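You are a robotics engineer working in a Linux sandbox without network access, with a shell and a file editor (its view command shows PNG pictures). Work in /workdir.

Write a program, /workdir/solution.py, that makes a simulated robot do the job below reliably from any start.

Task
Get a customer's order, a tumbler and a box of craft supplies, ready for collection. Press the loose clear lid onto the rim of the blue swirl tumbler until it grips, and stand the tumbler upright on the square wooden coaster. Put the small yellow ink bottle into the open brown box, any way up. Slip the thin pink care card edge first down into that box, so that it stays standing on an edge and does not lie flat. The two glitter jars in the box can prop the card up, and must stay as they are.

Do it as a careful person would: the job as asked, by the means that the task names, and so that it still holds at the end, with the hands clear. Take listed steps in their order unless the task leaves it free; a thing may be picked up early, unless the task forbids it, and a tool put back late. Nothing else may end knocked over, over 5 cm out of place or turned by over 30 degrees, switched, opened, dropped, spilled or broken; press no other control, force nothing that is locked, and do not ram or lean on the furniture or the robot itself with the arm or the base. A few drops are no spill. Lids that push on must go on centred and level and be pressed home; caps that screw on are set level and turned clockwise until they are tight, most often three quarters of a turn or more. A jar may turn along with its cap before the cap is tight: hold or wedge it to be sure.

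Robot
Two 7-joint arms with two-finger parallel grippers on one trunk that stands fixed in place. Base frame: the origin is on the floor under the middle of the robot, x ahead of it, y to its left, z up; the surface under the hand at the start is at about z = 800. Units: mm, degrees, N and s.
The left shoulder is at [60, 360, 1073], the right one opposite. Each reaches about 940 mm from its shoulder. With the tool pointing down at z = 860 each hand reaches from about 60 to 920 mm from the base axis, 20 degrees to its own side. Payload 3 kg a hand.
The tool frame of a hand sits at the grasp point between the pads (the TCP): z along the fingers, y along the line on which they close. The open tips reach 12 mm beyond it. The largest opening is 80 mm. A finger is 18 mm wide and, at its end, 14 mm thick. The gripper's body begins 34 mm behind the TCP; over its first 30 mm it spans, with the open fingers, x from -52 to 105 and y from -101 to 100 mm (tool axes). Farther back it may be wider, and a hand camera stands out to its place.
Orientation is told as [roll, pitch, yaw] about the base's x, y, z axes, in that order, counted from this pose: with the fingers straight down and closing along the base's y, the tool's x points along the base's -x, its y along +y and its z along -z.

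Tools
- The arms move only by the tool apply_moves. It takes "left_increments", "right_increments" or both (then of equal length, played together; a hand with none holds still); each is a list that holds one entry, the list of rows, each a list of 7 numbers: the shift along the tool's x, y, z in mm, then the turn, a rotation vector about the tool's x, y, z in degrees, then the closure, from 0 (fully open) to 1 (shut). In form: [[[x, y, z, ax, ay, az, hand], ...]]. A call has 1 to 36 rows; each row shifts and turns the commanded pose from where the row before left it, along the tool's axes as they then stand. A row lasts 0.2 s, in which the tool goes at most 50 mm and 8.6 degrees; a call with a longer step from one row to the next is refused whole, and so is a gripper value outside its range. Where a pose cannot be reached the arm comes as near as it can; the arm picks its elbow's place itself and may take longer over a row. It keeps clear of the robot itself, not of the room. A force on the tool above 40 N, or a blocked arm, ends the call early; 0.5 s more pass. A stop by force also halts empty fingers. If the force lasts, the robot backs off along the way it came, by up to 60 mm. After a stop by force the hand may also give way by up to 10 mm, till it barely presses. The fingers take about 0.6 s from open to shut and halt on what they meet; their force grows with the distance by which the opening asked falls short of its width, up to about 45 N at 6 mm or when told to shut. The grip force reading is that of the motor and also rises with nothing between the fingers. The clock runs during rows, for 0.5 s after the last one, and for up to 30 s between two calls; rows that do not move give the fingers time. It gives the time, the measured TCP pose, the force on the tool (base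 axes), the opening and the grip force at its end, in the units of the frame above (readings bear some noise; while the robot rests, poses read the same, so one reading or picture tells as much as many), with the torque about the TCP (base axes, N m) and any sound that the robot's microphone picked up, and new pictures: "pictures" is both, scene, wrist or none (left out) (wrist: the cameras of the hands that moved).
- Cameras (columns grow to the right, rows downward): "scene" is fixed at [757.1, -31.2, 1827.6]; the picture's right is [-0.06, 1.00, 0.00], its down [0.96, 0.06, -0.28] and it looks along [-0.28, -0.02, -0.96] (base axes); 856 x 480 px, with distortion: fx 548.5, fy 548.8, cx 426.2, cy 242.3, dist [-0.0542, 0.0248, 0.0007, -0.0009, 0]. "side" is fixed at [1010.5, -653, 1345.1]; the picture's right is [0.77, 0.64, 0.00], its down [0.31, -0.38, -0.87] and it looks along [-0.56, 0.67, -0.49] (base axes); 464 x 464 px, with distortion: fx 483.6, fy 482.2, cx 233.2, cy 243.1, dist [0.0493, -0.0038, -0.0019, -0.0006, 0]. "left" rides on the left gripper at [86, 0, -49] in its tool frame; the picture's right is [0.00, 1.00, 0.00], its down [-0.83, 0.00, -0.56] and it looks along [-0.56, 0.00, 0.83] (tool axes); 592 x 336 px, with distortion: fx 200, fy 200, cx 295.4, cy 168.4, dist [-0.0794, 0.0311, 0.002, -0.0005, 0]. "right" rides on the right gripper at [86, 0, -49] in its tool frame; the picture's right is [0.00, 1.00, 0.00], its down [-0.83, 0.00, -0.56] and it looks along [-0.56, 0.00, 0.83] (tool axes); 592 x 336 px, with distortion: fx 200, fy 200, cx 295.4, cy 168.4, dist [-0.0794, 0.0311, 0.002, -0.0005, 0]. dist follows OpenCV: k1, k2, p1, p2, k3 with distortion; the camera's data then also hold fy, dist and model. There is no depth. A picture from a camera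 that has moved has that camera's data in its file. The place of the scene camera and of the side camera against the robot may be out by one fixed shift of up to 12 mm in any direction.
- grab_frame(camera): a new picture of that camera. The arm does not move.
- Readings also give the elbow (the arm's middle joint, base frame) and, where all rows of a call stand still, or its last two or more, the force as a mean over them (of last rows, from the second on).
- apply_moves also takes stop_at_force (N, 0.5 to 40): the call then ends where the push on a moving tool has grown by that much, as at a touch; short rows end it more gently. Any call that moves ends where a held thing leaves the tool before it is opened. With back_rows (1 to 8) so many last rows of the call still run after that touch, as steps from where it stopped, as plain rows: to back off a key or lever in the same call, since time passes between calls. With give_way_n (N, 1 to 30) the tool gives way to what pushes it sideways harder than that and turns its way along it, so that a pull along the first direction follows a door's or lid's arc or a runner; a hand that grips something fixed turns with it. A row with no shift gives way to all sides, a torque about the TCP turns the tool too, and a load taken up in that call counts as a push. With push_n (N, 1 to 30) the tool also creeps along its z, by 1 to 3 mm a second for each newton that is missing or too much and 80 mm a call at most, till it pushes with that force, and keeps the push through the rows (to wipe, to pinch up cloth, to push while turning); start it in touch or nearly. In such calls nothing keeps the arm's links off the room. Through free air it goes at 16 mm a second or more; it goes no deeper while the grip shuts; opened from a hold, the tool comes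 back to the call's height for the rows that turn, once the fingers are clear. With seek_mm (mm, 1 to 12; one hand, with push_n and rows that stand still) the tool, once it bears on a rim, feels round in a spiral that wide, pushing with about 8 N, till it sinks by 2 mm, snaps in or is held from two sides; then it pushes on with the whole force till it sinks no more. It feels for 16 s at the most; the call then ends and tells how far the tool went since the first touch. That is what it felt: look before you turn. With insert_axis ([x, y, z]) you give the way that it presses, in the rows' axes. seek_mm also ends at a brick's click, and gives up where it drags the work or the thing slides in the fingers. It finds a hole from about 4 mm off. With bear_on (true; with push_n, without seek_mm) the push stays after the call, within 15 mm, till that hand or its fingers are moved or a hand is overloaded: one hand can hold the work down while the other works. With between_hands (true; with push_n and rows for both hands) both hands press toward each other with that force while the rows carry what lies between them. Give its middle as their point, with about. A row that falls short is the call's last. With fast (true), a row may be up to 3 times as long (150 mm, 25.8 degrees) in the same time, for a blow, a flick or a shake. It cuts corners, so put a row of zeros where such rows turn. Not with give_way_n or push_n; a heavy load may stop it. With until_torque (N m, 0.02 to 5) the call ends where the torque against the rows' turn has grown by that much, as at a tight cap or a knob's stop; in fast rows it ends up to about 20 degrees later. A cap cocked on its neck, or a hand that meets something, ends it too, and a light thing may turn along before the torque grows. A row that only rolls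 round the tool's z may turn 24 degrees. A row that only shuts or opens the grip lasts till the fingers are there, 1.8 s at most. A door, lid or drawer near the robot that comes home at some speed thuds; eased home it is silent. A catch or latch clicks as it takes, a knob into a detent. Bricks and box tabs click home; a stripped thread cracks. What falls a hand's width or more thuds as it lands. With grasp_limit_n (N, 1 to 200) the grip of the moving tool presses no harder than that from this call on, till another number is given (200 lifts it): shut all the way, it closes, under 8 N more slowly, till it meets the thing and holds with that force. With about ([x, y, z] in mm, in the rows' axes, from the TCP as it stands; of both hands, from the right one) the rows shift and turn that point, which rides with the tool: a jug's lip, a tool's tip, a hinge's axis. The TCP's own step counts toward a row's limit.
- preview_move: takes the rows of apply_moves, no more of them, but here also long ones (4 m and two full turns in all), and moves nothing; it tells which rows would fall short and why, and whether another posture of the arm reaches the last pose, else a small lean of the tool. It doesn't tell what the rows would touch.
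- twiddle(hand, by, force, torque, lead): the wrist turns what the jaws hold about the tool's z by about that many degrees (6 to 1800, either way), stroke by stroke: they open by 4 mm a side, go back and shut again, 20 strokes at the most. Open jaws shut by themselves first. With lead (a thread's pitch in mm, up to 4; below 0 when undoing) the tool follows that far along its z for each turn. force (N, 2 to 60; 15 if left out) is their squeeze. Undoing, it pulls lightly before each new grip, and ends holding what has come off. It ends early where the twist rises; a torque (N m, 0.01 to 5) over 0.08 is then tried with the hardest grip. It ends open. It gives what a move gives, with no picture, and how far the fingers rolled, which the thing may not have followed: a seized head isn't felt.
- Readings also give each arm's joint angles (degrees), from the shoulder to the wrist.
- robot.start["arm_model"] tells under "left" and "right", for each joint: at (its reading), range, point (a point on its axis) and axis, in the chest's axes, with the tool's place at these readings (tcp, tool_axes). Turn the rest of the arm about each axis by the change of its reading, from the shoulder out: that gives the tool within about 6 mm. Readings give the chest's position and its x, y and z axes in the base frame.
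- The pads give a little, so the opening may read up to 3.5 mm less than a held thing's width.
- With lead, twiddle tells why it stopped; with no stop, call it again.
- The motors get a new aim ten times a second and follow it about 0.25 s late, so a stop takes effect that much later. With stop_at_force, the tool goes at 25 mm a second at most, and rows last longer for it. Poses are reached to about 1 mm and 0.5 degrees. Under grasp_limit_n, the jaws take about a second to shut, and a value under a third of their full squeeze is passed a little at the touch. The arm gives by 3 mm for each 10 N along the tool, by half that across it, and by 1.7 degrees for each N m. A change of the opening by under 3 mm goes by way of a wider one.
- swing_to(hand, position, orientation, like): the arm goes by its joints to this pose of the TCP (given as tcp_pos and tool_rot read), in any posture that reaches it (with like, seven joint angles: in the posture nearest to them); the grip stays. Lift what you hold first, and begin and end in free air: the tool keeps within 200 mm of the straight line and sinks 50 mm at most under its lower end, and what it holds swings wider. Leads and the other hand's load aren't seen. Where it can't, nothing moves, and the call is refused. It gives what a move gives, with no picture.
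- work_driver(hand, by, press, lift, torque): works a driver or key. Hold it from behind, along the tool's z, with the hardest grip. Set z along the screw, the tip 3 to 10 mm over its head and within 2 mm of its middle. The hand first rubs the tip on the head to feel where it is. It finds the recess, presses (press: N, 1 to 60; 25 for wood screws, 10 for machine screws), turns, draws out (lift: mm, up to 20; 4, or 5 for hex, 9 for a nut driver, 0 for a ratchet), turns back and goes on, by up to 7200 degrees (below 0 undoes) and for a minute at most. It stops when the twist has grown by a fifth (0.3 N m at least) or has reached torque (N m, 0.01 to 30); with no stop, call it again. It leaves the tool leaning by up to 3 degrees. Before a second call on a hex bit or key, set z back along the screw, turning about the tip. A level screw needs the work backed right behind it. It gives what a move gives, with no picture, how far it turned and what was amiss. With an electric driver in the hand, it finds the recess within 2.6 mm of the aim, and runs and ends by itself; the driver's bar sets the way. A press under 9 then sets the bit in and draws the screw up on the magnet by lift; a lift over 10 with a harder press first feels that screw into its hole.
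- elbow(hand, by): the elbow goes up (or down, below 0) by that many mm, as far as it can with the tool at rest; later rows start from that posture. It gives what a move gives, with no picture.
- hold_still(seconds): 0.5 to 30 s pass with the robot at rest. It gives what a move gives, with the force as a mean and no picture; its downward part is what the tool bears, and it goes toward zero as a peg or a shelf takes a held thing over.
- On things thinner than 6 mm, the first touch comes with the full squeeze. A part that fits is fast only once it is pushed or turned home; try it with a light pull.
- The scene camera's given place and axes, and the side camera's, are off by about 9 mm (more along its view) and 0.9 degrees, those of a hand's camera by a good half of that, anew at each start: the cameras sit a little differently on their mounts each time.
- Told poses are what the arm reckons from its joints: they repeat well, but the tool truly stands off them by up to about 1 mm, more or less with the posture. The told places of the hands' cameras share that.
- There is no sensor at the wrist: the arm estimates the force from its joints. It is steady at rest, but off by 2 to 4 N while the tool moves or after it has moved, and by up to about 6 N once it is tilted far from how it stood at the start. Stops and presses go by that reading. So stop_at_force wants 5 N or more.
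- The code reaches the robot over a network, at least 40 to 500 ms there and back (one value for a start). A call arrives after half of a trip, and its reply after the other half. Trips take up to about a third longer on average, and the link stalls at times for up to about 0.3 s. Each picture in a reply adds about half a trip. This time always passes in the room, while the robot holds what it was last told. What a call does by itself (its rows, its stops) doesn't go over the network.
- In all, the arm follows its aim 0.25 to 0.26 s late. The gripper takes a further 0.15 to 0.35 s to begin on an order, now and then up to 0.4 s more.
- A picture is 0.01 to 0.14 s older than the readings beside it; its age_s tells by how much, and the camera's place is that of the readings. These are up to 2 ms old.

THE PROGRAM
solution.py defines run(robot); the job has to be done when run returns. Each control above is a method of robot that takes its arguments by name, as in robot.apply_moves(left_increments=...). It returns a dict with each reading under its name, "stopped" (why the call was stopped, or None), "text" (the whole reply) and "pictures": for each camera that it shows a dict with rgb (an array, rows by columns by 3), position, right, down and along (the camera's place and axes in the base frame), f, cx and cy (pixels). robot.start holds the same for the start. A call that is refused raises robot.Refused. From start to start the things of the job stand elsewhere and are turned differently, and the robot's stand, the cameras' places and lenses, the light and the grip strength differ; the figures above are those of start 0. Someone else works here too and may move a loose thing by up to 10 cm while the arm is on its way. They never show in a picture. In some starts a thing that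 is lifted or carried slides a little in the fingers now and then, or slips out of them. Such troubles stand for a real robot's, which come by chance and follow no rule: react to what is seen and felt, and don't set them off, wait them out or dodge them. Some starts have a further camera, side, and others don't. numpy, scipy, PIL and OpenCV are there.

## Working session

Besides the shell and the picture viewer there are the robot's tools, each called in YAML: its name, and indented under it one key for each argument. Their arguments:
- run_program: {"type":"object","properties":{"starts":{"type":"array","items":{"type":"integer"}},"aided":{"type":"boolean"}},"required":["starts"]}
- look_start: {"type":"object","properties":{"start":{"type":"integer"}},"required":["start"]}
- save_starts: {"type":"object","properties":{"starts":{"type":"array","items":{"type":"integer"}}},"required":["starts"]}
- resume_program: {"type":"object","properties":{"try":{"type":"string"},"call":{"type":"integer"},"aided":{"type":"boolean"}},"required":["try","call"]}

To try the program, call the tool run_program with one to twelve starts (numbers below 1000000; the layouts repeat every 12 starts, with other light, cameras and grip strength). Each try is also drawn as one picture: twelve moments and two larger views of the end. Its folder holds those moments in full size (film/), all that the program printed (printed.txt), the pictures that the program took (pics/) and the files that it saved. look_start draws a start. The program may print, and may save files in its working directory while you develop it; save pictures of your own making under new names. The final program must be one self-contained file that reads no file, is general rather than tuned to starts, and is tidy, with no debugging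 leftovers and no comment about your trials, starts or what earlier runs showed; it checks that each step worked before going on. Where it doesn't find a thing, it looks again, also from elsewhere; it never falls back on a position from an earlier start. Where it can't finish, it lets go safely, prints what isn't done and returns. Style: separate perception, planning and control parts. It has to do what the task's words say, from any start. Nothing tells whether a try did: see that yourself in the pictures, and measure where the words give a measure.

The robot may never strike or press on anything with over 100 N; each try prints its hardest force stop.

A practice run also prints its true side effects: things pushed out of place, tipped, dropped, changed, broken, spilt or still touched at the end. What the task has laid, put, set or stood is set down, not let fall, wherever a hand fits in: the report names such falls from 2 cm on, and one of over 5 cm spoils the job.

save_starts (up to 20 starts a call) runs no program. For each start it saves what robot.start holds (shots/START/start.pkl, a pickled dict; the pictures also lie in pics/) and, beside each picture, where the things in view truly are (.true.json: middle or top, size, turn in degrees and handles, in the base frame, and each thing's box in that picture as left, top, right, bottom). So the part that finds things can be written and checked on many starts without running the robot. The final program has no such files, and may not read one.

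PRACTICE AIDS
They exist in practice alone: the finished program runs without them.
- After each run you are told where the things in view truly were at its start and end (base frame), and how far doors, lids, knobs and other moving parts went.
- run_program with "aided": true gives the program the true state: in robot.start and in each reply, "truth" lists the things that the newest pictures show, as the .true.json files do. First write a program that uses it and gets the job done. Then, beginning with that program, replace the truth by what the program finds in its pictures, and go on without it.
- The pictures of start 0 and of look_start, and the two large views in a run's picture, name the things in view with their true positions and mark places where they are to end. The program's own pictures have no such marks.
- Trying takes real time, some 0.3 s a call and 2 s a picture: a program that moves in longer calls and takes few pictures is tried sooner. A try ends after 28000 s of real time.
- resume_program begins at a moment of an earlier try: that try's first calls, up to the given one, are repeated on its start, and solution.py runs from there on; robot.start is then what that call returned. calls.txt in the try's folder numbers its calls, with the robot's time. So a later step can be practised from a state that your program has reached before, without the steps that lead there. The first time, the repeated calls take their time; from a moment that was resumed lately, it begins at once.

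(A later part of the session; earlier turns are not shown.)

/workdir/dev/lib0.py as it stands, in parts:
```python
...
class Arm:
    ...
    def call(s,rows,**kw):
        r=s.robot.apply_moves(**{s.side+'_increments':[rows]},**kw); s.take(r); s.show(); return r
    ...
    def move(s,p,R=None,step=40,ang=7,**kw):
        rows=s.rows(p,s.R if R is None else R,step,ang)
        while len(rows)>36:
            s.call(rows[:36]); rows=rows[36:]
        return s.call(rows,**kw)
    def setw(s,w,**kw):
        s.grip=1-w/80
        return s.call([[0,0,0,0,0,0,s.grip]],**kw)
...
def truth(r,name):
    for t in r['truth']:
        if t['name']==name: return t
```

View /workdir/dev/m.png

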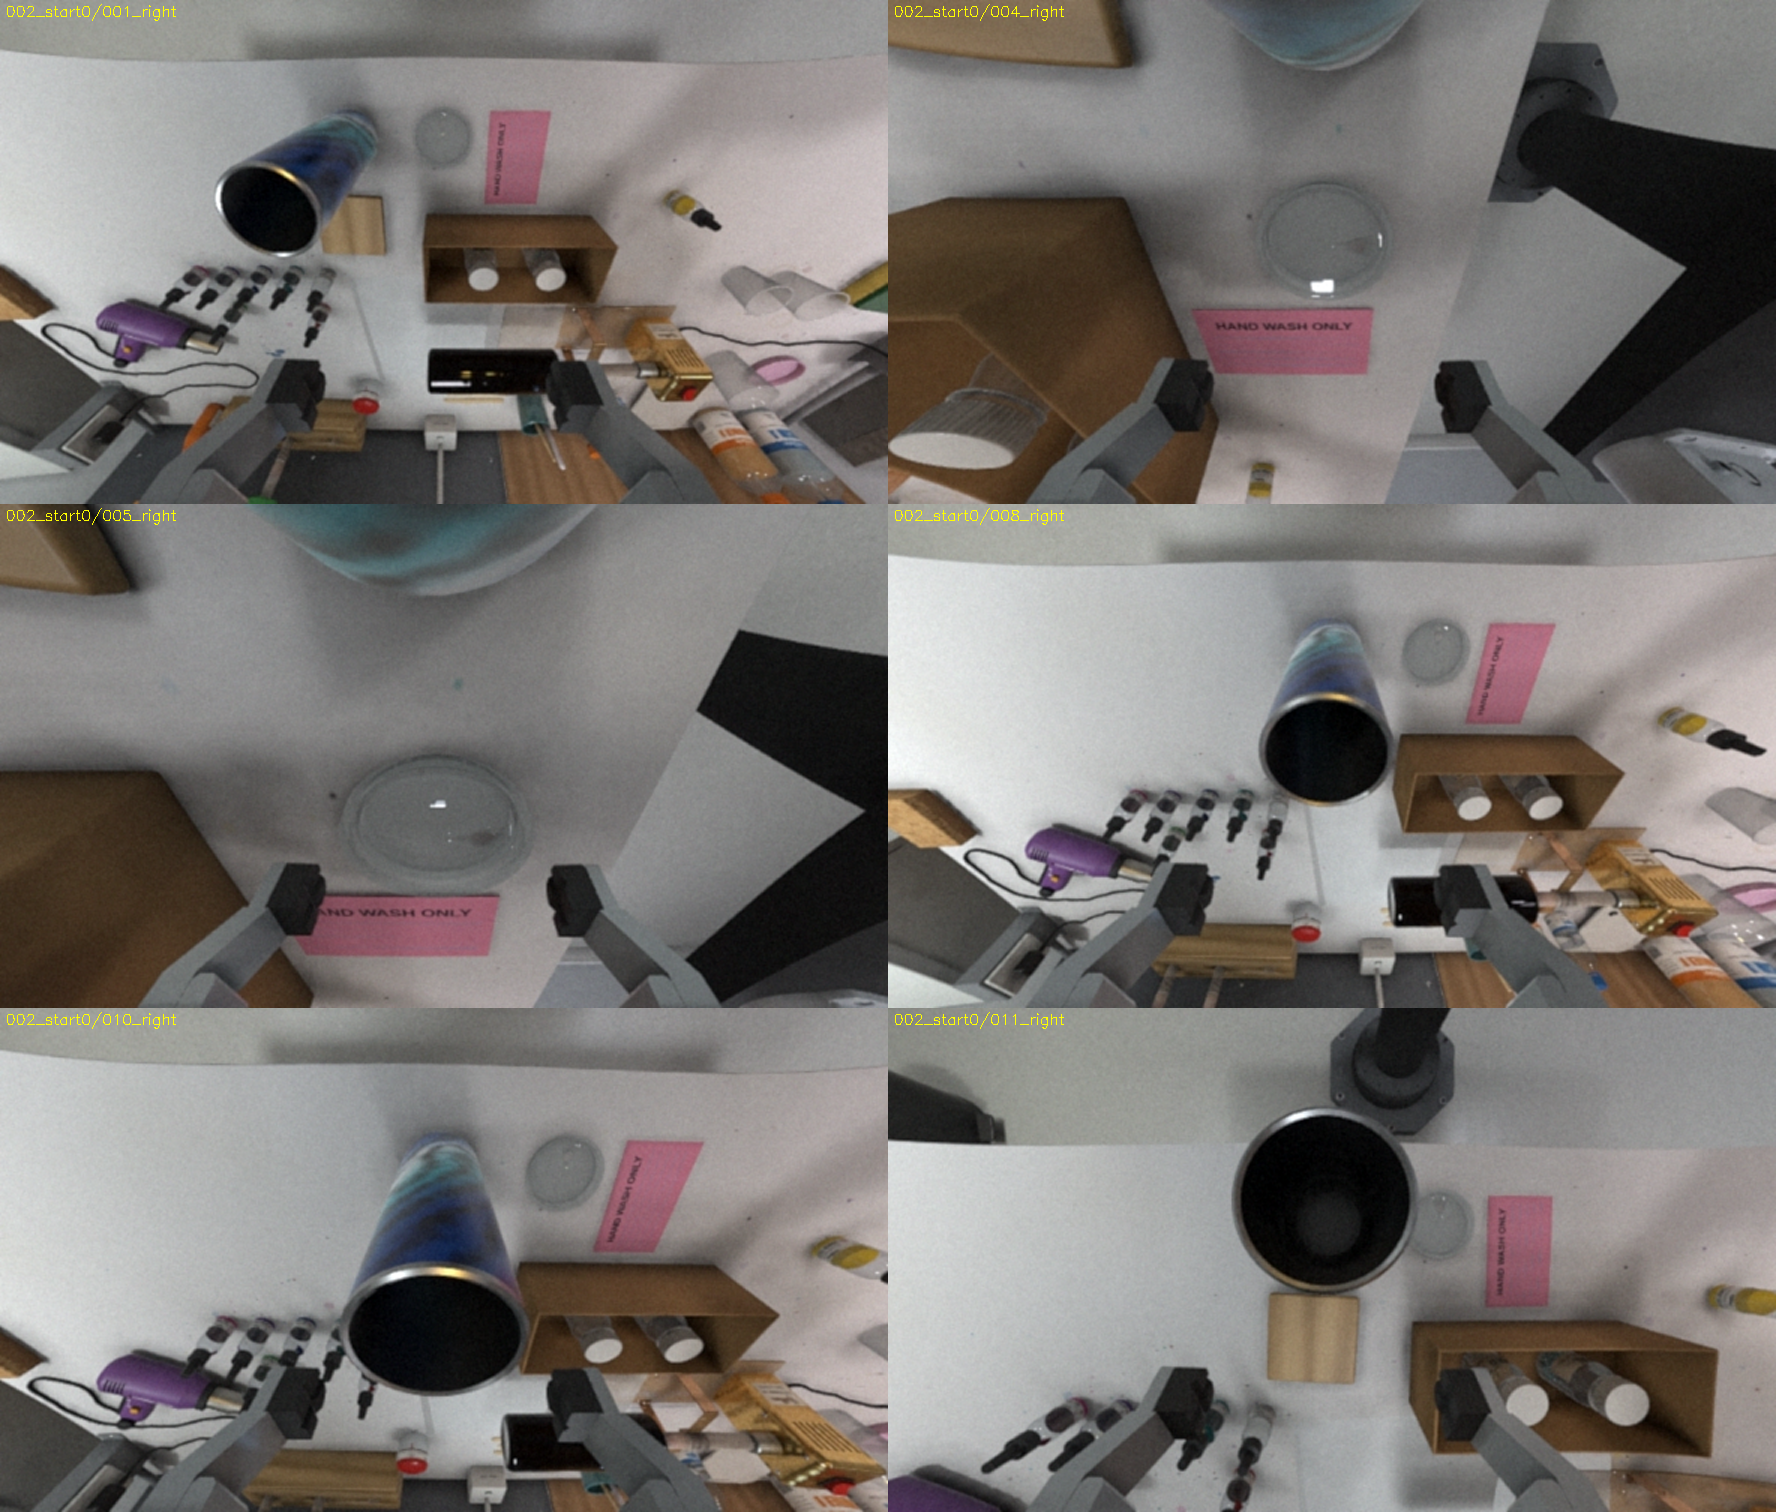

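View /workdir/dev/m2.png

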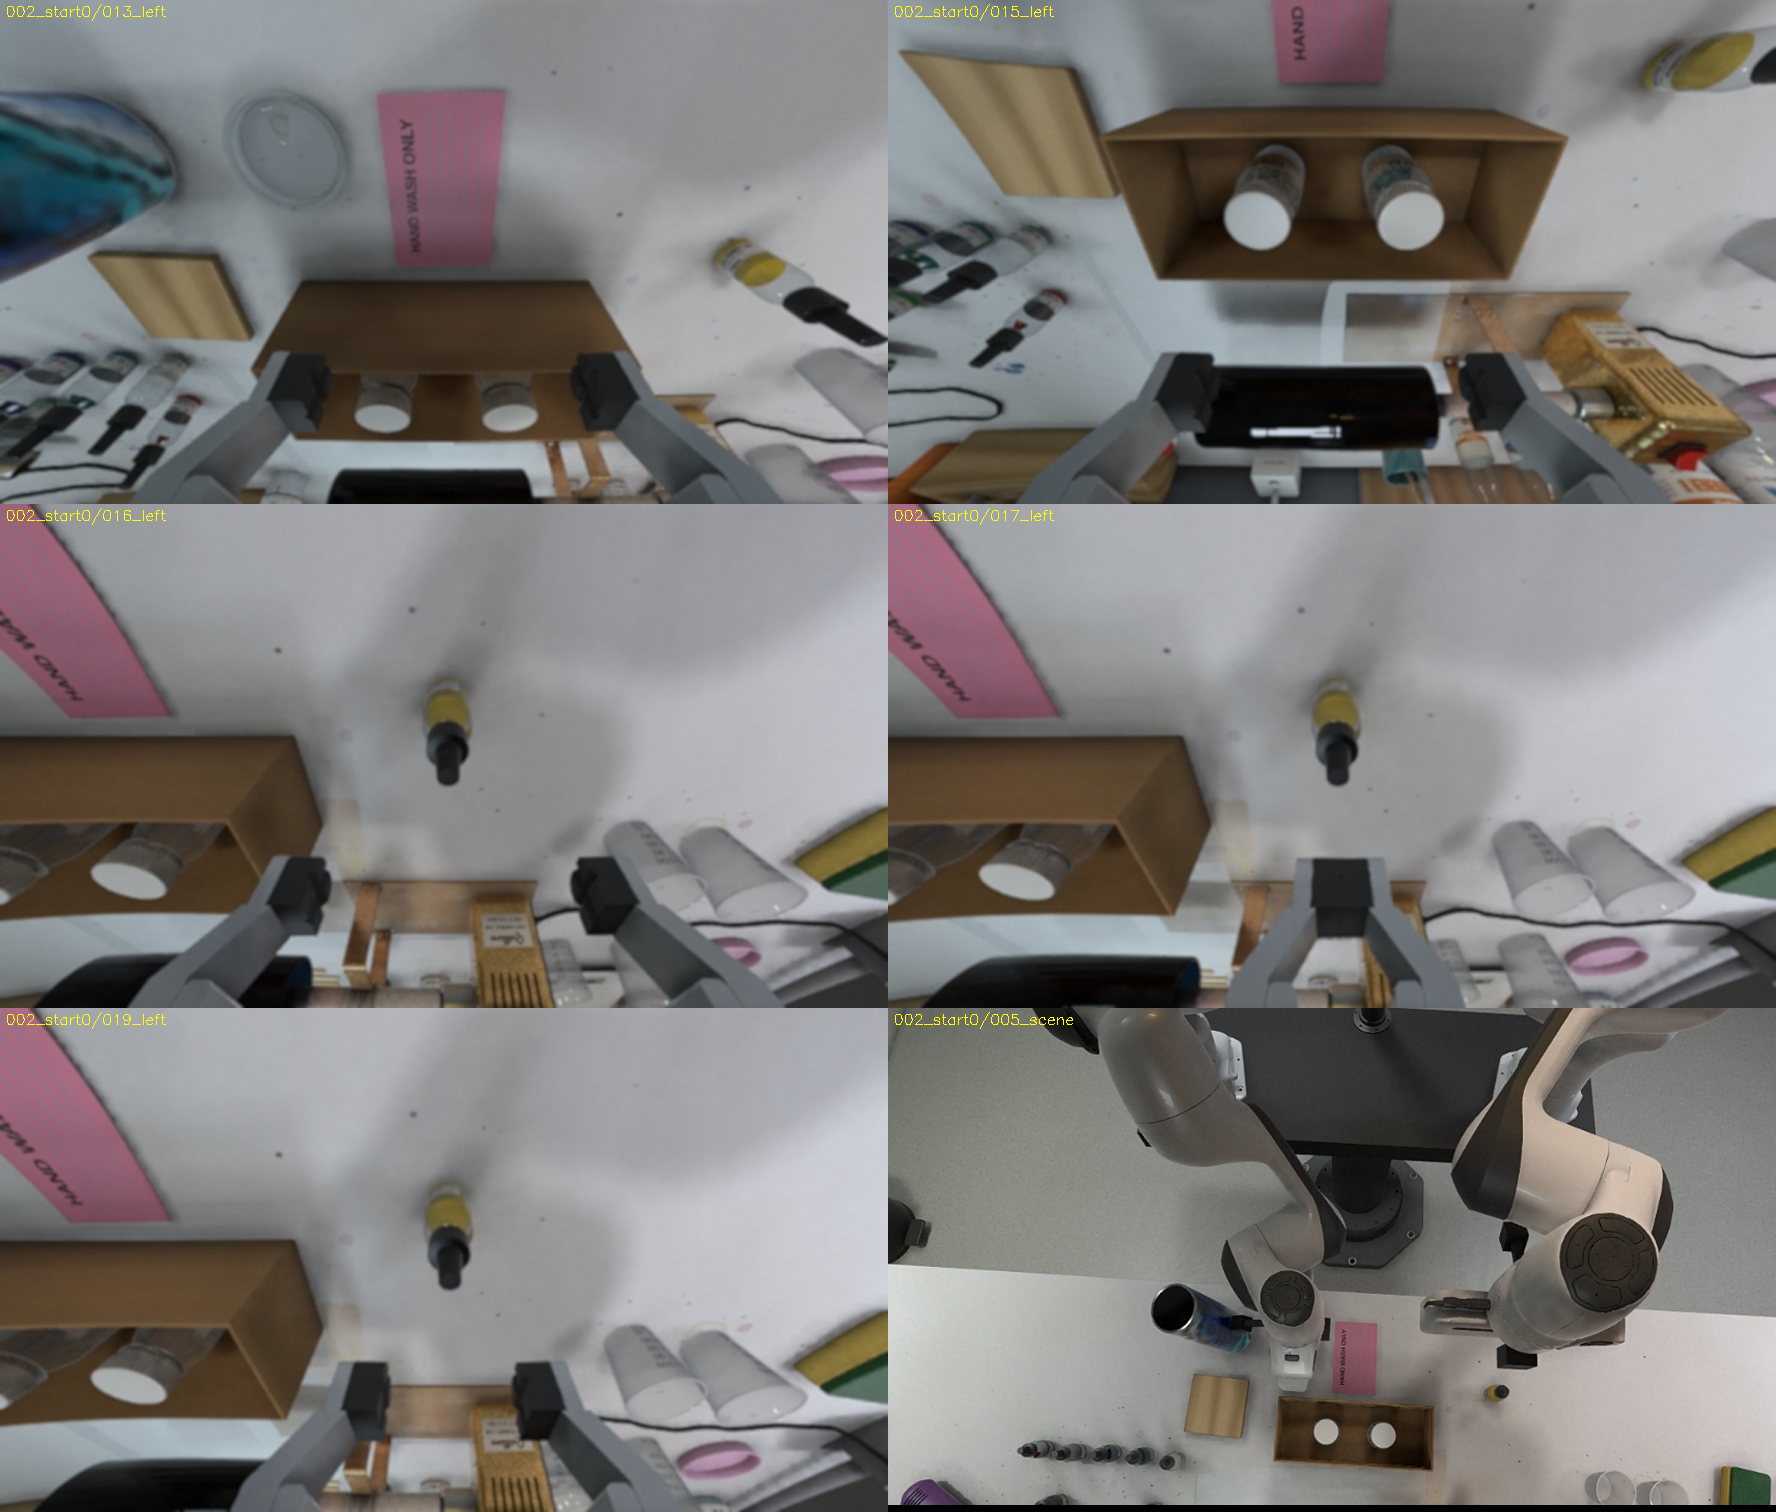

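```bash
cd /workdir; cat > dev/kin.py <<'E'
import numpy as np, pickle
from scipy.spatial.transform import Rotation as Rot
R0=np.diag([-1.,1,-1])
def rpy(r,p,y): return Rot.from_euler('xyz',[r,p,y],degrees=True).as_matrix()@R0
def skew(a): return np.array([[0,-a[2],a[1]],[a[2],0,-a[0]],[-a[1],a[0],0]])
def rotvec(R):
    return Rot.from_matrix(R).as_rotvec()
class Kin:
    def __init__(s,start,side):
        m=start['arm_model'][side]; o=np.array(start['chest position'])
        s.at=np.array(m['at']); s.lo,s.hi=np.array(m['range']).T
        s.pt=np.array(m['point'])+o; s.ax=np.array(m['axis']); s.ax/=np.linalg.norm(s.ax,axis=1)[:,None]
        s.tcp=np.array(m['tcp'])+o; s.R=np.array(m['tool_axes']).T
        s.K=[skew(a) for a in s.ax]; s.K2=[k@k for k in s.K]
    def fk(s,q):
        R=np.eye(3); t=np.zeros(3); P=[];A=[]
        for i,a in enumerate(np.radians(q-s.at)):
            P.append(R@s.pt[i]+t); A.append(R@s.ax[i])
            Ri=np.eye(3)+np.sin(a)*s.K[i]+(1-np.cos(a))*s.K2[i]
            t=t+R@(s.pt[i]-Ri@s.pt[i]); R=R@Ri
        return R@s.tcp+t,R@s.R,np.array(P),np.array(A)
    def ik(s,p,R,q,n=60,margin=3):
        q=np.array(q,float)
        for i in range(n):
            pc,Rc,P,A=s.fk(q)
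            e=np.r_[(p-pc)/300,rotvec(R@Rc.T)]
            if np.linalg.norm(e)<1e-3: return q,True
            J=np.vstack([np.cross(A,pc-P).T/300,A.T])
            for k in range(3):
                dq=np.degrees(J.T@np.linalg.solve(J@J.T+1e-3*np.eye(6),e))
                bad=((q<=s.lo+margin)&(dq<0))|((q>=s.hi-margin)&(dq>0))
                if not bad.any(): break
                J[:,bad]=0
            dq*=min(1,20/np.abs(dq).max()) if np.abs(dq).max()>0 else 1
            q=np.clip(q+dq,s.lo+margin,s.hi-margin)
        return q,False
E
cat > dev/t1.py <<'E'
import sys; sys.path.insert(0,'dev')
from kin import *
np.set_printoptions(precision=0,suppress=True,linewidth=160)
d=pickle.load(open('shots/0/start.pkl','rb'))
rng=np.random.default_rng(0)
for side in ('left','right'):
  k=Kin(d,side)
  for p in ([405,250,801],[405,120,801],[505,0,801],[505,240,801]):
    for head in (-45,-25,0,25,45):
      for flip in (1,-1):
        z=np.array([np.cos(np.radians(head)),np.sin(np.radians(head)),0]); y=np.array([0,0,flip]); R=np.c_[np.cross(y,z),y,z]
        sols=[]
        for t in range(25):
            q,ok=k.ik(np.array(p,float),R,rng.uniform(k.lo,k.hi)*[.5,.8,.5,1,1,1,1])
            if ok:
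                _,_,P,A=k.fk(q); m=np.minimum(q-k.lo,k.hi-q).min()
                if P[3][2]>950 and abs(q[0])<100 and abs(q[2])<100: sols.append((m,q,P[3],P[4]))
        sols.sort(key=lambda a:-a[0])
        print(side,p,head,flip,len(sols),*(sols[0] if sols else ()))
E
time python3 dev/t1.py
```

```text
left [405, 250, 801] -45 1 5 16.63109022383219 [-75.  56.  42. 157. 102.  58.  62.] [ 189.  633. 1198.] [288. 425. 879.]
left [405, 250, 801] -45 -1 10 15.854234158138667 [ -60.   47.   33.  158.  107.   72. -115.] [ 238.  578. 1239.] [285. 422. 881.]
left [405, 250, 801] -25 1 9 13.201160480056586 [-83.  69.  39. 161. 116.  64.  40.] [ 151.  669. 1126.] [246. 399. 857.]
left [405, 250, 801] -25 -1 8 12.725285039011823 [ -78.   66.   38.  161.  117.   68. -138.] [ 172.  658. 1144.] [245. 397. 860.]
left [405, 250, 801] 0 1 4 7.422327668223716 [-43.  62.  31. 167. 153. 119.  46.] [ 318.  539. 1161.] [198. 311. 865.]
left [405, 250, 801] 0 -1 11 12.553027630682578 [  86.   45.  -26.  161. -119.   84.  -61.] [ 118.   87. 1243.] [198. 207. 878.]
left [405, 250, 801] 25 1 6 17.761976620389106 [   4.   47.   37.  156. -120.  121.   90.] [ 332.  293. 1241.] [217. 162. 889.]
left [405, 250, 801] 25 -1 5 20.235003528905708 [  62.   37.   -8.  154. -100.   87.  -79.] [ 188.  141. 1279.] [224. 148. 887.]
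left [405, 250, 801] 45 1 4 28.434293622038837 [  -8.   60.   49.  146. -108.  133.   88.] [ 366.  339. 1186.] [257. 106. 889.]
left [405, 250, 801] 45 -1 5 29.49894298573909 [ 19.  43.  29. 145. -93. 109. -88.] [ 300.  235. 1256.] [261. 101. 889.]
left [405, 120, 801] -45 1 3 15.576053242817494 [-11.  41.  22. 158. 142.  95.  68.] [ 325.  381. 1262.] [282. 289. 883.]
left [405, 120, 801] -45 -1 5 15.14028535291601 [  -5.   39.   18.  159.  145.   97. -109.] [ 322.  357. 1268.] [279. 287. 884.]
left [405, 120, 801] -25 1 5 4.477319447941767 [  43.   36.    2.  161. -160.  106.   94.] [ 243.  186. 1280.] [214. 201. 889.]
left [405, 120, 801] -25 -1 9 16.818349855811675 [ -52.   76.   41.  157.  135.   87. -149.] [ 301.  580. 1090.] [249. 276. 846.]
left [405, 120, 801] 0 1 6 22.177912993177813 [  50.   36.    9.  152. -122.   99.   94.] [ 213.  158. 1279.] [198. 114. 889.]
left [405, 120, 801] 0 -1 8 23.30463916394453 [  73.   37.  -10.  151. -115.   88.  -81.] [ 148.  121. 1277.] [198. 106. 888.]
left [405, 120, 801] 25 1 3 33.97836188653383 [  22.   49.   38.  140. -107.  117.   84.] [ 302.  209. 1233.] [214.  41. 889.]
left [405, 120, 801] 25 -1 3 34.87611502439026 [ 72.  39.  -7. 139. -88.  86. -92.] [ 152.  115. 1268.] [216.  36. 889.]
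left [405, 120, 801] 45 1 3 41.3297176875392 [ 79.  43. -15. 129. -65.  84.  78.] [ 132.   93. 1248.] [245. -13. 887.]
left [405, 120, 801] 45 -1 2 46.76452203460272 [ 43.  45.  20. 127. -80. 105. -97.] [ 245.  151. 1243.] [251. -19. 888.]
left [505, 0, 801] -45 1 4 7.155088352448075 [ -1.  46.  29. 136. 157.  80.  72.] [ 337.  323. 1242.] [378. 166. 885.]
left [505, 0, 801] -45 -1 9 14.693385821595427 [ -18.   55.   42.  135.  149.   73. -119.] [ 358.  397. 1202.] [389. 177. 878.]
left [505, 0, 801] -25 1 8 15.692064304083374 [  75.   44.  -24.  135. -148.   78.  102.] [ 162.  105. 1250.] [310.  71. 887.]
left [505, 0, 801] -25 -1 9 24.610325742191662 [  98.   56.  -42.  133. -139.   67.  -65.] [  73.   59. 1200.] [301.  54. 881.]
left [505, 0, 801] 0 1 9 32.26526142584106 [  37.   44.   17.  129. -132.   93.   76.] [ 265.  174. 1247.] [298.  21. 886.]
left [505, 0, 801] 0 -1 6 15.470264219182013 [  10.   55.   40.  131. -149.  107. -117.] [ 340.  256. 1205.] [298.  40. 879.]
left [505, 0, 801] 25 1 7 47.43003902468804 [ 81.  51. -22. 114. -83.  74.  72.] [ 136.   74. 1212.] [306. -62. 884.]
left [505, 0, 801] 25 -1 4 48.30688738087756 [  79.   51.  -20.  114.  -84.   75. -108.] [ 142.   77. 1214.] [306. -62. 885.]
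left [505, 0, 801] 45 1 2 41.43157639960551 [ 79.  58. -21. 100. -62.  84.  61.] [ 149.   63. 1178.] [ 328. -116.  878.]
left [505, 0, 801] 45 -1 6 43.7906931013737 [  55.   55.    7.   98.  -80.  101. -115.] [ 230.  105. 1186.] [ 332. -120.  881.]
left [505, 240, 801] -45 1 8 30.450387077057698 [-75.  69.  53. 143. 106.  44.  65.] [ 205.  644. 1142.] [385. 413. 881.]
left [505, 240, 801] -45 -1 12 29.024523375551922 [ -58.   52.   42.  145.  113.   63. -109.] [ 258.  576. 1218.] [379. 407. 884.]
left [505, 240, 801] -25 1 6 20.410435193973683 [-36.  43.  29. 153. 144.  88.  67.] [ 302.  485. 1253.] [332. 358. 882.]
left [505, 240, 801] -25 -1 6 8.478408620116056 [  79.   59.  -41.  154. -156.   97.  -48.] [ 172.   73. 1181.] [293. 274. 867.]
left [505, 240, 801] 0 1 8 17.129572717571435 [  46.   37.  -13.  153. -145.   93.  102.] [ 251.  189. 1276.] [298. 222. 887.]
left [505, 240, 801] 0 -1 10 14.918804699531378 [ -71.   84.   45.  152.  140.   88. -155.] [ 221.  643. 1048.] [298. 320. 838.]
left [505, 240, 801] 25 1 4 28.08421053957045 [   3.   43.   30.  146. -130.  108.   81.] [ 325.  304. 1255.] [312. 165. 888.]
left [505, 240, 801] 25 -1 7 29.70405203476807 [  29.   38.    8.  144. -119.   95.  -91.] [ 279.  224. 1274.] [317. 154. 889.]
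left [505, 240, 801] 45 1 6 38.89622322254898 [ 89.  55. -43. 135. -72.  57.  80.] [ 121.   68. 1206.] [348. 104. 888.]
left [505, 240, 801] 45 -1 6 40.46594901238308 [ 46.  40.  -5. 134. -92.  87. -96.] [ 249.  171. 1261.] [352. 100. 888.]
right [405, 250, 801] -45 1 0
right [405, 250, 801] -45 -1 0
right [405, 250, 801] -25 1 3 24.650947135663742 [  80.   74.   -2.   61.  -79.   98. -134.] [ 122.  -40. 1079.] [191. 282. 864.]
right [405, 250, 801] -25 -1 2 21.462149373785735 [ 94.  78. -27.  62. -56.  87.  42.] [  75.  -34. 1069.] [190. 278. 860.]
right [405, 250, 801] 0 1 4 39.14008861558895 [  68.   60.   11.   90. -109.   89. -122.] [ 165.  -64. 1162.] [198. 204. 876.]
right [405, 250, 801] 0 -1 5 38.62844153803096 [ 87.  60. -13.  89. -93.  75.  61.] [  96.  -47. 1159.] [198. 207. 878.]
right [405, 250, 801] 25 1 3 37.37730665520775 [  80.   52.   -9.  104. -127.   69. -104.] [ 125.  -67. 1202.] [226. 143. 886.]
right [405, 250, 801] 25 -1 1 21.07889851526403 [  51.   54.   21.  107. -143.   84.   64.] [ 226. -107. 1195.] [234. 127. 880.]
right [405, 250, 801] 45 1 7 4.158819809483134 [   1.   88.   60.  112.  160.   72. -150.] [ 376. -284. 1043.] [312.  50. 845.]
right [405, 250, 801] 45 -1 8 11.742029744492584 [  80.   50.  -14.  111. -152.   67.   90.] [ 130.  -74. 1215.] [258. 104. 889.]
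right [405, 120, 801] -45 1 4 34.53626031357172 [  77.   64.   -3.   79.  -63.  105. -123.] [ 138.  -49. 1135.] [224. 232. 875.]
right [405, 120, 801] -45 -1 7 34.43706543045995 [ 78.  65.  -5.  79. -62. 104.  56.] [ 133.  -48. 1135.] [224. 232. 874.]
right [405, 120, 801] -25 1 6 43.94082131177314 [  80.   55.   -5.   99.  -78.   91. -117.] [ 122.  -60. 1187.] [201. 172. 880.]
right [405, 120, 801] -25 -1 3 43.6549118240792 [ 83.  55.  -9.  99. -76.  89.  63.] [ 112.  -58. 1186.] [201. 171. 879.]
right [405, 120, 801] 0 1 7 52.18209943866403 [  69.   47.    4.  117. -108.   88. -107.] [ 158.  -90. 1229.] [198.  95. 885.]
right [405, 120, 801] 0 -1 2 47.08316894548547 [  61.   48.   12.  117. -112.   92.   72.] [ 183. -100. 1227.] [198.  93. 885.]
right [405, 120, 801] 25 1 4 29.186046319871366 [  74.   42.   -7.  128. -135.   80.  -94.] [ 143. -100. 1252.] [220.  27. 889.]
right [405, 120, 801] 25 -1 5 23.639579189950553 [  60.   42.    7.  129. -140.   86.   81.] [ 189. -120. 1253.] [223.  20. 888.]
right [405, 120, 801] 45 1 5 5.245109462744722 [  79.   42.  -17.  133. -159.   81.  -82.] [ 135.  -99. 1255.] [250. -17. 888.]
right [405, 120, 801] 45 -1 12 12.336524394364062 [-18.  81.  55. 132. 152.  75.  33.] [ 385. -392. 1073.] [311. -79. 849.]
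right [505, 0, 801] -45 1 5 43.811873862019795 [  55.   55.    6.   98.  -80.  100. -115.] [ 228. -104. 1186.] [332. 120. 881.]
right [505, 0, 801] -45 -1 7 44.06934957838711 [ 62.  55.  -2.  99. -75.  96.  64.] [ 206.  -91. 1187.] [331. 119. 880.]
right [505, 0, 801] -25 1 6 50.973568822119645 [  57.   48.    3.  114.  -96.   90. -108.] [ 214. -114. 1223.] [306.  62. 885.]
right [505, 0, 801] -25 -1 6 48.22039168635585 [  47.   49.   13.  114. -102.   97.   71.] [ 245. -134. 1219.] [305.  61. 884.]
right [505, 0, 801] 0 1 9 46.71854799606996 [  73.   44.  -17.  127. -117.   75.  -94.] [ 162. -102. 1245.] [298.  -6. 889.]
right [505, 0, 801] 0 -1 9 30.87802851229047 [  80.   46.  -23.  126. -115.   71.   88.] [ 139.  -89. 1238.] [298.  -3. 889.]
right [505, 0, 801] 25 1 9 13.073583920333249 [ -36.   86.   54.  135.  151.   80. -152.] [ 358. -492. 1049.] [ 350. -158.  842.]
right [505, 0, 801] 25 -1 10 12.126486240634506 [  65.   41.  -16.  136. -152.   81.   97.] [ 192. -126. 1259.] [313. -78. 888.]
right [505, 0, 801] 45 1 11 19.61510455073187 [ -28.   65.   48.  134.  144.   67. -128.] [ 362. -448. 1159.] [ 397. -184.  871.]
right [505, 0, 801] 45 -1 9 18.407278493750965 [-25.  62.  47. 134. 146.  69.  54.] [ 362. -436. 1171.] [ 395. -183.  873.]
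right [505, 240, 801] -45 1 0
right [505, 240, 801] -45 -1 0
right [505, 240, 801] -25 1 7 19.28118197176974 [  76.   80.  -12.   53.  -75.   89. -139.] [ 155.  -48. 1050.] [289. 267. 859.]
right [505, 240, 801] -25 -1 6 19.75623323838306 [ 68.  79.   3.  52. -90.  95.  42.] [ 176.  -56. 1051.] [290. 268. 859.]
right [505, 240, 801] 0 1 4 36.37320011644576 [  61.   63.    8.   84. -115.   81. -123.] [ 206.  -77. 1146.] [298. 191. 874.]
right [505, 240, 801] 0 -1 7 36.52128981474774 [  70.   62.   -4.   83. -107.   75.   59.] [ 175.  -63. 1146.] [298. 194. 876.]
right [505, 240, 801] 25 1 5 35.52491533303902 [  82.   59.  -24.   95. -128.   57.  -98.] [ 136.  -58. 1171.] [322. 142. 888.]
right [505, 240, 801] 25 -1 1 4.945246936284491 [  32.   62.   32.  100. -159.   79.   56.] [ 301. -158. 1161.] [338. 108. 874.]
right [505, 240, 801] 45 1 9 6.793439087638006 [  -1.   87.   60.  100.  157.   59. -145.] [ 379. -297. 1047.] [409.  43. 852.]
right [505, 240, 801] 45 -1 12 5.289301205057427 [  77.   56.  -22.  101. -159.   60.   98.] [ 158.  -69. 1185.] [350. 103. 888.]
real	0m31.372s
user	0m22.704s
sys	0m0.164s
```

```bash
cd /workdir; cat dev/lib0.py > solution.py; cat >> solution.py <<'E'
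def run(robot):
    L=Arm(robot,'left'); A=Arm(robot,'right')
    A.move([500,-400,1250],rpy(0,0,0))
    L.move([500,-50,1000],rpy(0,-45,0))
    L.move([515,-50,900],rpy(0,-45,0),pictures='wrist')
    L.move([533,-50,843],rpy(0,-45,0),step=15,pictures='wrist',stop_at_force=6)
    L.move([533,-50,855],rpy(0,-45,0),step=15,pictures='wrist')
    L.move([500,-50,950],rpy(0,-45,0))
    L.move([540,-50,900],rpy(0,0,0),pictures='wrist')
    L.move([540,-50,840],rpy(0,0,0),step=15,pictures='wrist')
    L.move([540,-50,840],rpy(0,0,0))
    L.move([540,-50,821],rpy(0,0,0),step=5,stop_at_force=6,pictures='wrist')
    r=L.setw(0,grasp_limit_n=15,pictures='wrist'); print(r['text'])
    L.move([540,-50,900],rpy(0,0,0),step=15,pictures='both')
    print(truth(L.r,'tumbler lid'))
    L.move([540,-50,1080],rpy(0,0,0),pictures='wrist')
    L.move([539,-324,1080],rpy(0,0,0),pictures='wrist')
    L.move([539,-324,1045],rpy(0,0,0),step=10,pictures='both')
    print(truth(L.r,'tumbler lid'))
    L.move([539,-324,1045],rpy(0,0,0))
    r=L.move([539,-324,1015],rpy(0,0,0),step=2,stop_at_force=6,pictures='both'); print(r['text'])
    print(truth(L.r,'tumbler lid'))
    robot.grab_frame(camera='side')
    L.setw(80,pictures='wrist')
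    L.move([539,-324,1060],rpy(0,0,0),step=10,pictures='both')
    print(truth(L.r,'tumbler lid'))
    L.setw(0,grasp_limit_n=200)
    r=L.move([539,-324,1015],rpy(0,0,0),step=2,stop_at_force=6,pictures='both'); print(r['text'])
    print(truth(L.r,'tumbler lid'))
    for i in range(10):
        r=L.call([[0,0,1.5,0,0,0,1],[0,0,0,0,0,0,1],[0,0,0,0,0,0,1]]); print([k for k in r if not k.startswith(('left','right','chest'))], truth(L.r,'tumbler lid'))
        if r['stopped'] or L.f[2]>30: break
    L.move([539,-324,1060],rpy(0,0,0),step=10,pictures='both')
    print(truth(L.r,'tumbler lid'))
    robot.grab_frame(camera='side')
E
```

```text
(no output)
```

run_program:
  starts: [4]
  aided: true

```text
start 4: the program ran to its end; ended at 60 s after 36 calls; force stops 0; side effects: none; picture: runs/003_start4/film.png
truly, at the start (base frame, mm): blue swirl tumbler middle [539.0, -324.0, 908.0], turned -177.0 degrees; wooden coaster middle [654.0, -236.0, 806.0], turned -85.0 degrees; yellow ink bottle middle [620.0, 290.0, 843.0], turned 0.0 degrees; packing box middle [700.0, 50.0, 844.0], turned -90.0 degrees; care card middle [560.0, 140.0, 801.0], turned -66.0 degrees; gift carton top [700.0, 50.0, 804.0], turned -90.0 degrees; ink bottle cap middle [620.0, 290.0, 873.0], turned 0.0 degrees; lid middle [700.0, 95.0, 887.0], turned -90.0 degrees; lid middle [700.0, 5.0, 887.0], turned -90.0 degrees; turner switch middle [900.0, 354.0, 941.0], turned to -12.0 degrees (shut -12.0, open 12.0); glitter jar middle [700.0, 95.0, 847.0], turned -90.0 degrees; ink bottle cap middle [765.0, -246.0, 873.0], turned -86.0 degrees; ink bottle cap middle [761.0, -301.0, 873.0], turned -71.0 degrees; ink bottle cap middle [760.0, -358.0, 873.0], turned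 -70.0 degrees; drive socket middle [900.0, 303.0, 896.0], turned to 0.0 degrees (shut 0.0, open 360.0)
truly, at the end (base frame, mm): blue swirl tumbler middle [539.0, -324.0, 908.0], turned -177.0 degrees; wooden coaster middle [654.0, -236.0, 806.0], turned -85.0 degrees; yellow ink bottle middle [620.0, 290.0, 843.0], turned 0.0 degrees; packing box middle [700.0, 50.0, 844.0], turned -90.0 degrees; care card middle [560.0, 140.0, 801.0], turned -66.0 degrees; gift carton top [700.0, 50.0, 804.0], turned -90.0 degrees; tumbler lid middle [532.0, -246.0, 807.0], turned 103.0 degrees; ink bottle cap middle [761.0, -301.0, 873.0], turned -71.0 degrees; ink bottle cap middle [765.0, -246.0, 873.0], turned -86.0 degrees; ink bottle cap middle [760.0, -358.0, 873.0], turned -70.0 degrees; teal ink bottle middle [761.0, -301.0, 843.0], turned -71.0 degrees; white ink bottle middle [765.0, -246.0, 843.0], turned -86.0 degrees; blue ink bottle middle [760.0, -358.0, 843.0], turned -70.0 degrees; ink bottle cap middle [763.0, -419.0, 873.0], turned -90.0 degrees; lid middle [700.0, 5.0, 887.0], turned -90.0 degrees; purple ink bottle middle [763.0, -419.0, 843.0], turned -90.0 degrees
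truly, parts that move: turner switch turns from -12 (shut) to 12 (open) degrees: -12 at the start, -12 to -12 on the way, -12 at the end; drive socket turns from 0 (shut) to 360 (open) degrees: 0 at the start, 0 to 0 on the way, 0 at the end
6.0, 807.0], 'size': [75.0, 73.0, 15.0], 'yaw': 103.0, 'tilt': 180, 'foot_top_z': [800.0, 815.0]}
left t 52.3 [ 534.1 -257.7 1060.3] [0.0, -0.2, 0.0] F [ 0.1 -3.3  2.1] T [0.37, -0.03, -0.04] w 0.0 13.4 q [55.5, 54.9, -8.1, 35.8, 6.5, 89.5, 50.8] None []
['stopped', 'text', 'time_s', 'truth', 'pictures'] {'name': 'tumbler lid', 'centre': [532.0, -246.0, 807.0], 'size': [75.0, 73.0, 15.0], 'yaw': 103.0, 'tilt': 180, 'foot_top_z': [800.0, 815.0]}
left t 53.6 [ 534.2 -257.5 1058.8] [0.0, -0.2, 0.0] F [ 0.  -3.6  1.7] T [0.45, -0.11, 0.04] w 0.0 14.0 q [55.6, 54.5, -8.1, 36.8, 6.5, 88.9, 50.7] None []
['stopped', 'text', 'time_s', 'truth', 'pictures'] {'name': 'tumbler lid', 'centre': [532.0, -246.0, 807.0], 'size': [75.0, 73.0, 15.0], 'yaw': 103.0, 'tilt': 180, 'foot_top_z': [800.0, 815.0]}
left t 54.9 [ 534.3 -257.6 1057.4] [0.0, -0.2, 0.0] F [ 0.3 -3.4  0.9] T [0.44, -0.09, 0.03] w 0.0 13.8 q [55.7, 54.2, -8.1, 37.4, 6.5, 88.5, 50.7] None []
['stopped', 'text', 'time_s', 'truth', 'pictures'] {'name': 'tumbler lid', 'centre': [532.0, -246.0, 807.0], 'size': [75.0, 73.0, 15.0], 'yaw': 103.0, 'tilt': 180, 'foot_top_z': [800.0, 815.0]}
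left t 56.2 [ 534.5 -257.5 1055.6] [-0.1, -0.2, 0.0] F [ 0.2 -3.3  1.5] T [0.46, -0.15, 0.11] w 0.0 13.6 q [55.7, 54.0, -8.1, 38.1, 6.4, 88.0, 50.7] None []
['stopped', 'text', 'time_s', 'truth', 'pictures'] {'name': 'tumbler lid', 'centre': [532.0, -246.0, 807.0], 'size': [75.0, 73.0, 15.0], 'yaw': 103.0, 'tilt': 180, 'foot_top_z': [800.0, 815.0]}
left t 57.5 [ 534.5 -258.3 1054.3] [0.0, -0.2, 0.0] F [-0.6 -2.   1.8] T [0.26, -0.17, 0.08] w 0.0 13.5 q [55.7, 54.3, -8.1, 37.8, 6.4, 88.1, 50.7] None []
['stopped', 'text', 'time_s', 'truth', 'pictures'] {'name': 'tumbler lid', 'centre': [532.0, -246.0, 807.0], 'size': [75.0, 73.0, 15.0], 'yaw': 103.0, 'tilt': 180, 'foot_top_z': [800.0, 815.0]}
left t 58.8 [ 534.5 -258.3 1053.1] [0.0, -0.2, 0.0] F [-0.5 -2.1  2.1] T [0.19, -0.14, 0.04] w 0.0 13.4 q [55.8, 54.0, -8.1, 38.5, 6.4, 87.7, 50.7] None []
['stopped', 'text', 'time_s', 'truth', 'pictures'] {'name': 'tumbler lid', 'centre': [532.0, -246.0, 807.0], 'size': [75.0, 73.0, 15.0], 'yaw': 103.0, 'tilt': 180, 'foot_top_z': [800.0, 815.0]}
left t 59.7 [ 534.3 -259.3 1052.8] [-0.1, -0.2, 0.0] F [-0.5 -2.1  2.2] T [0.27, -0.16, 0.04] w 0.0 13.7 q [55.7, 54.6, -8.0, 37.4, 6.4, 88.1, 50.8] None []
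{'name': 'tumbler lid', 'centre': [532.0, -246.0, 807.0], 'size': [75.0, 73.0, 15.0], 'yaw': 103.0, 'tilt': 180, 'foot_top_z': [800.0, 815.0]}
```

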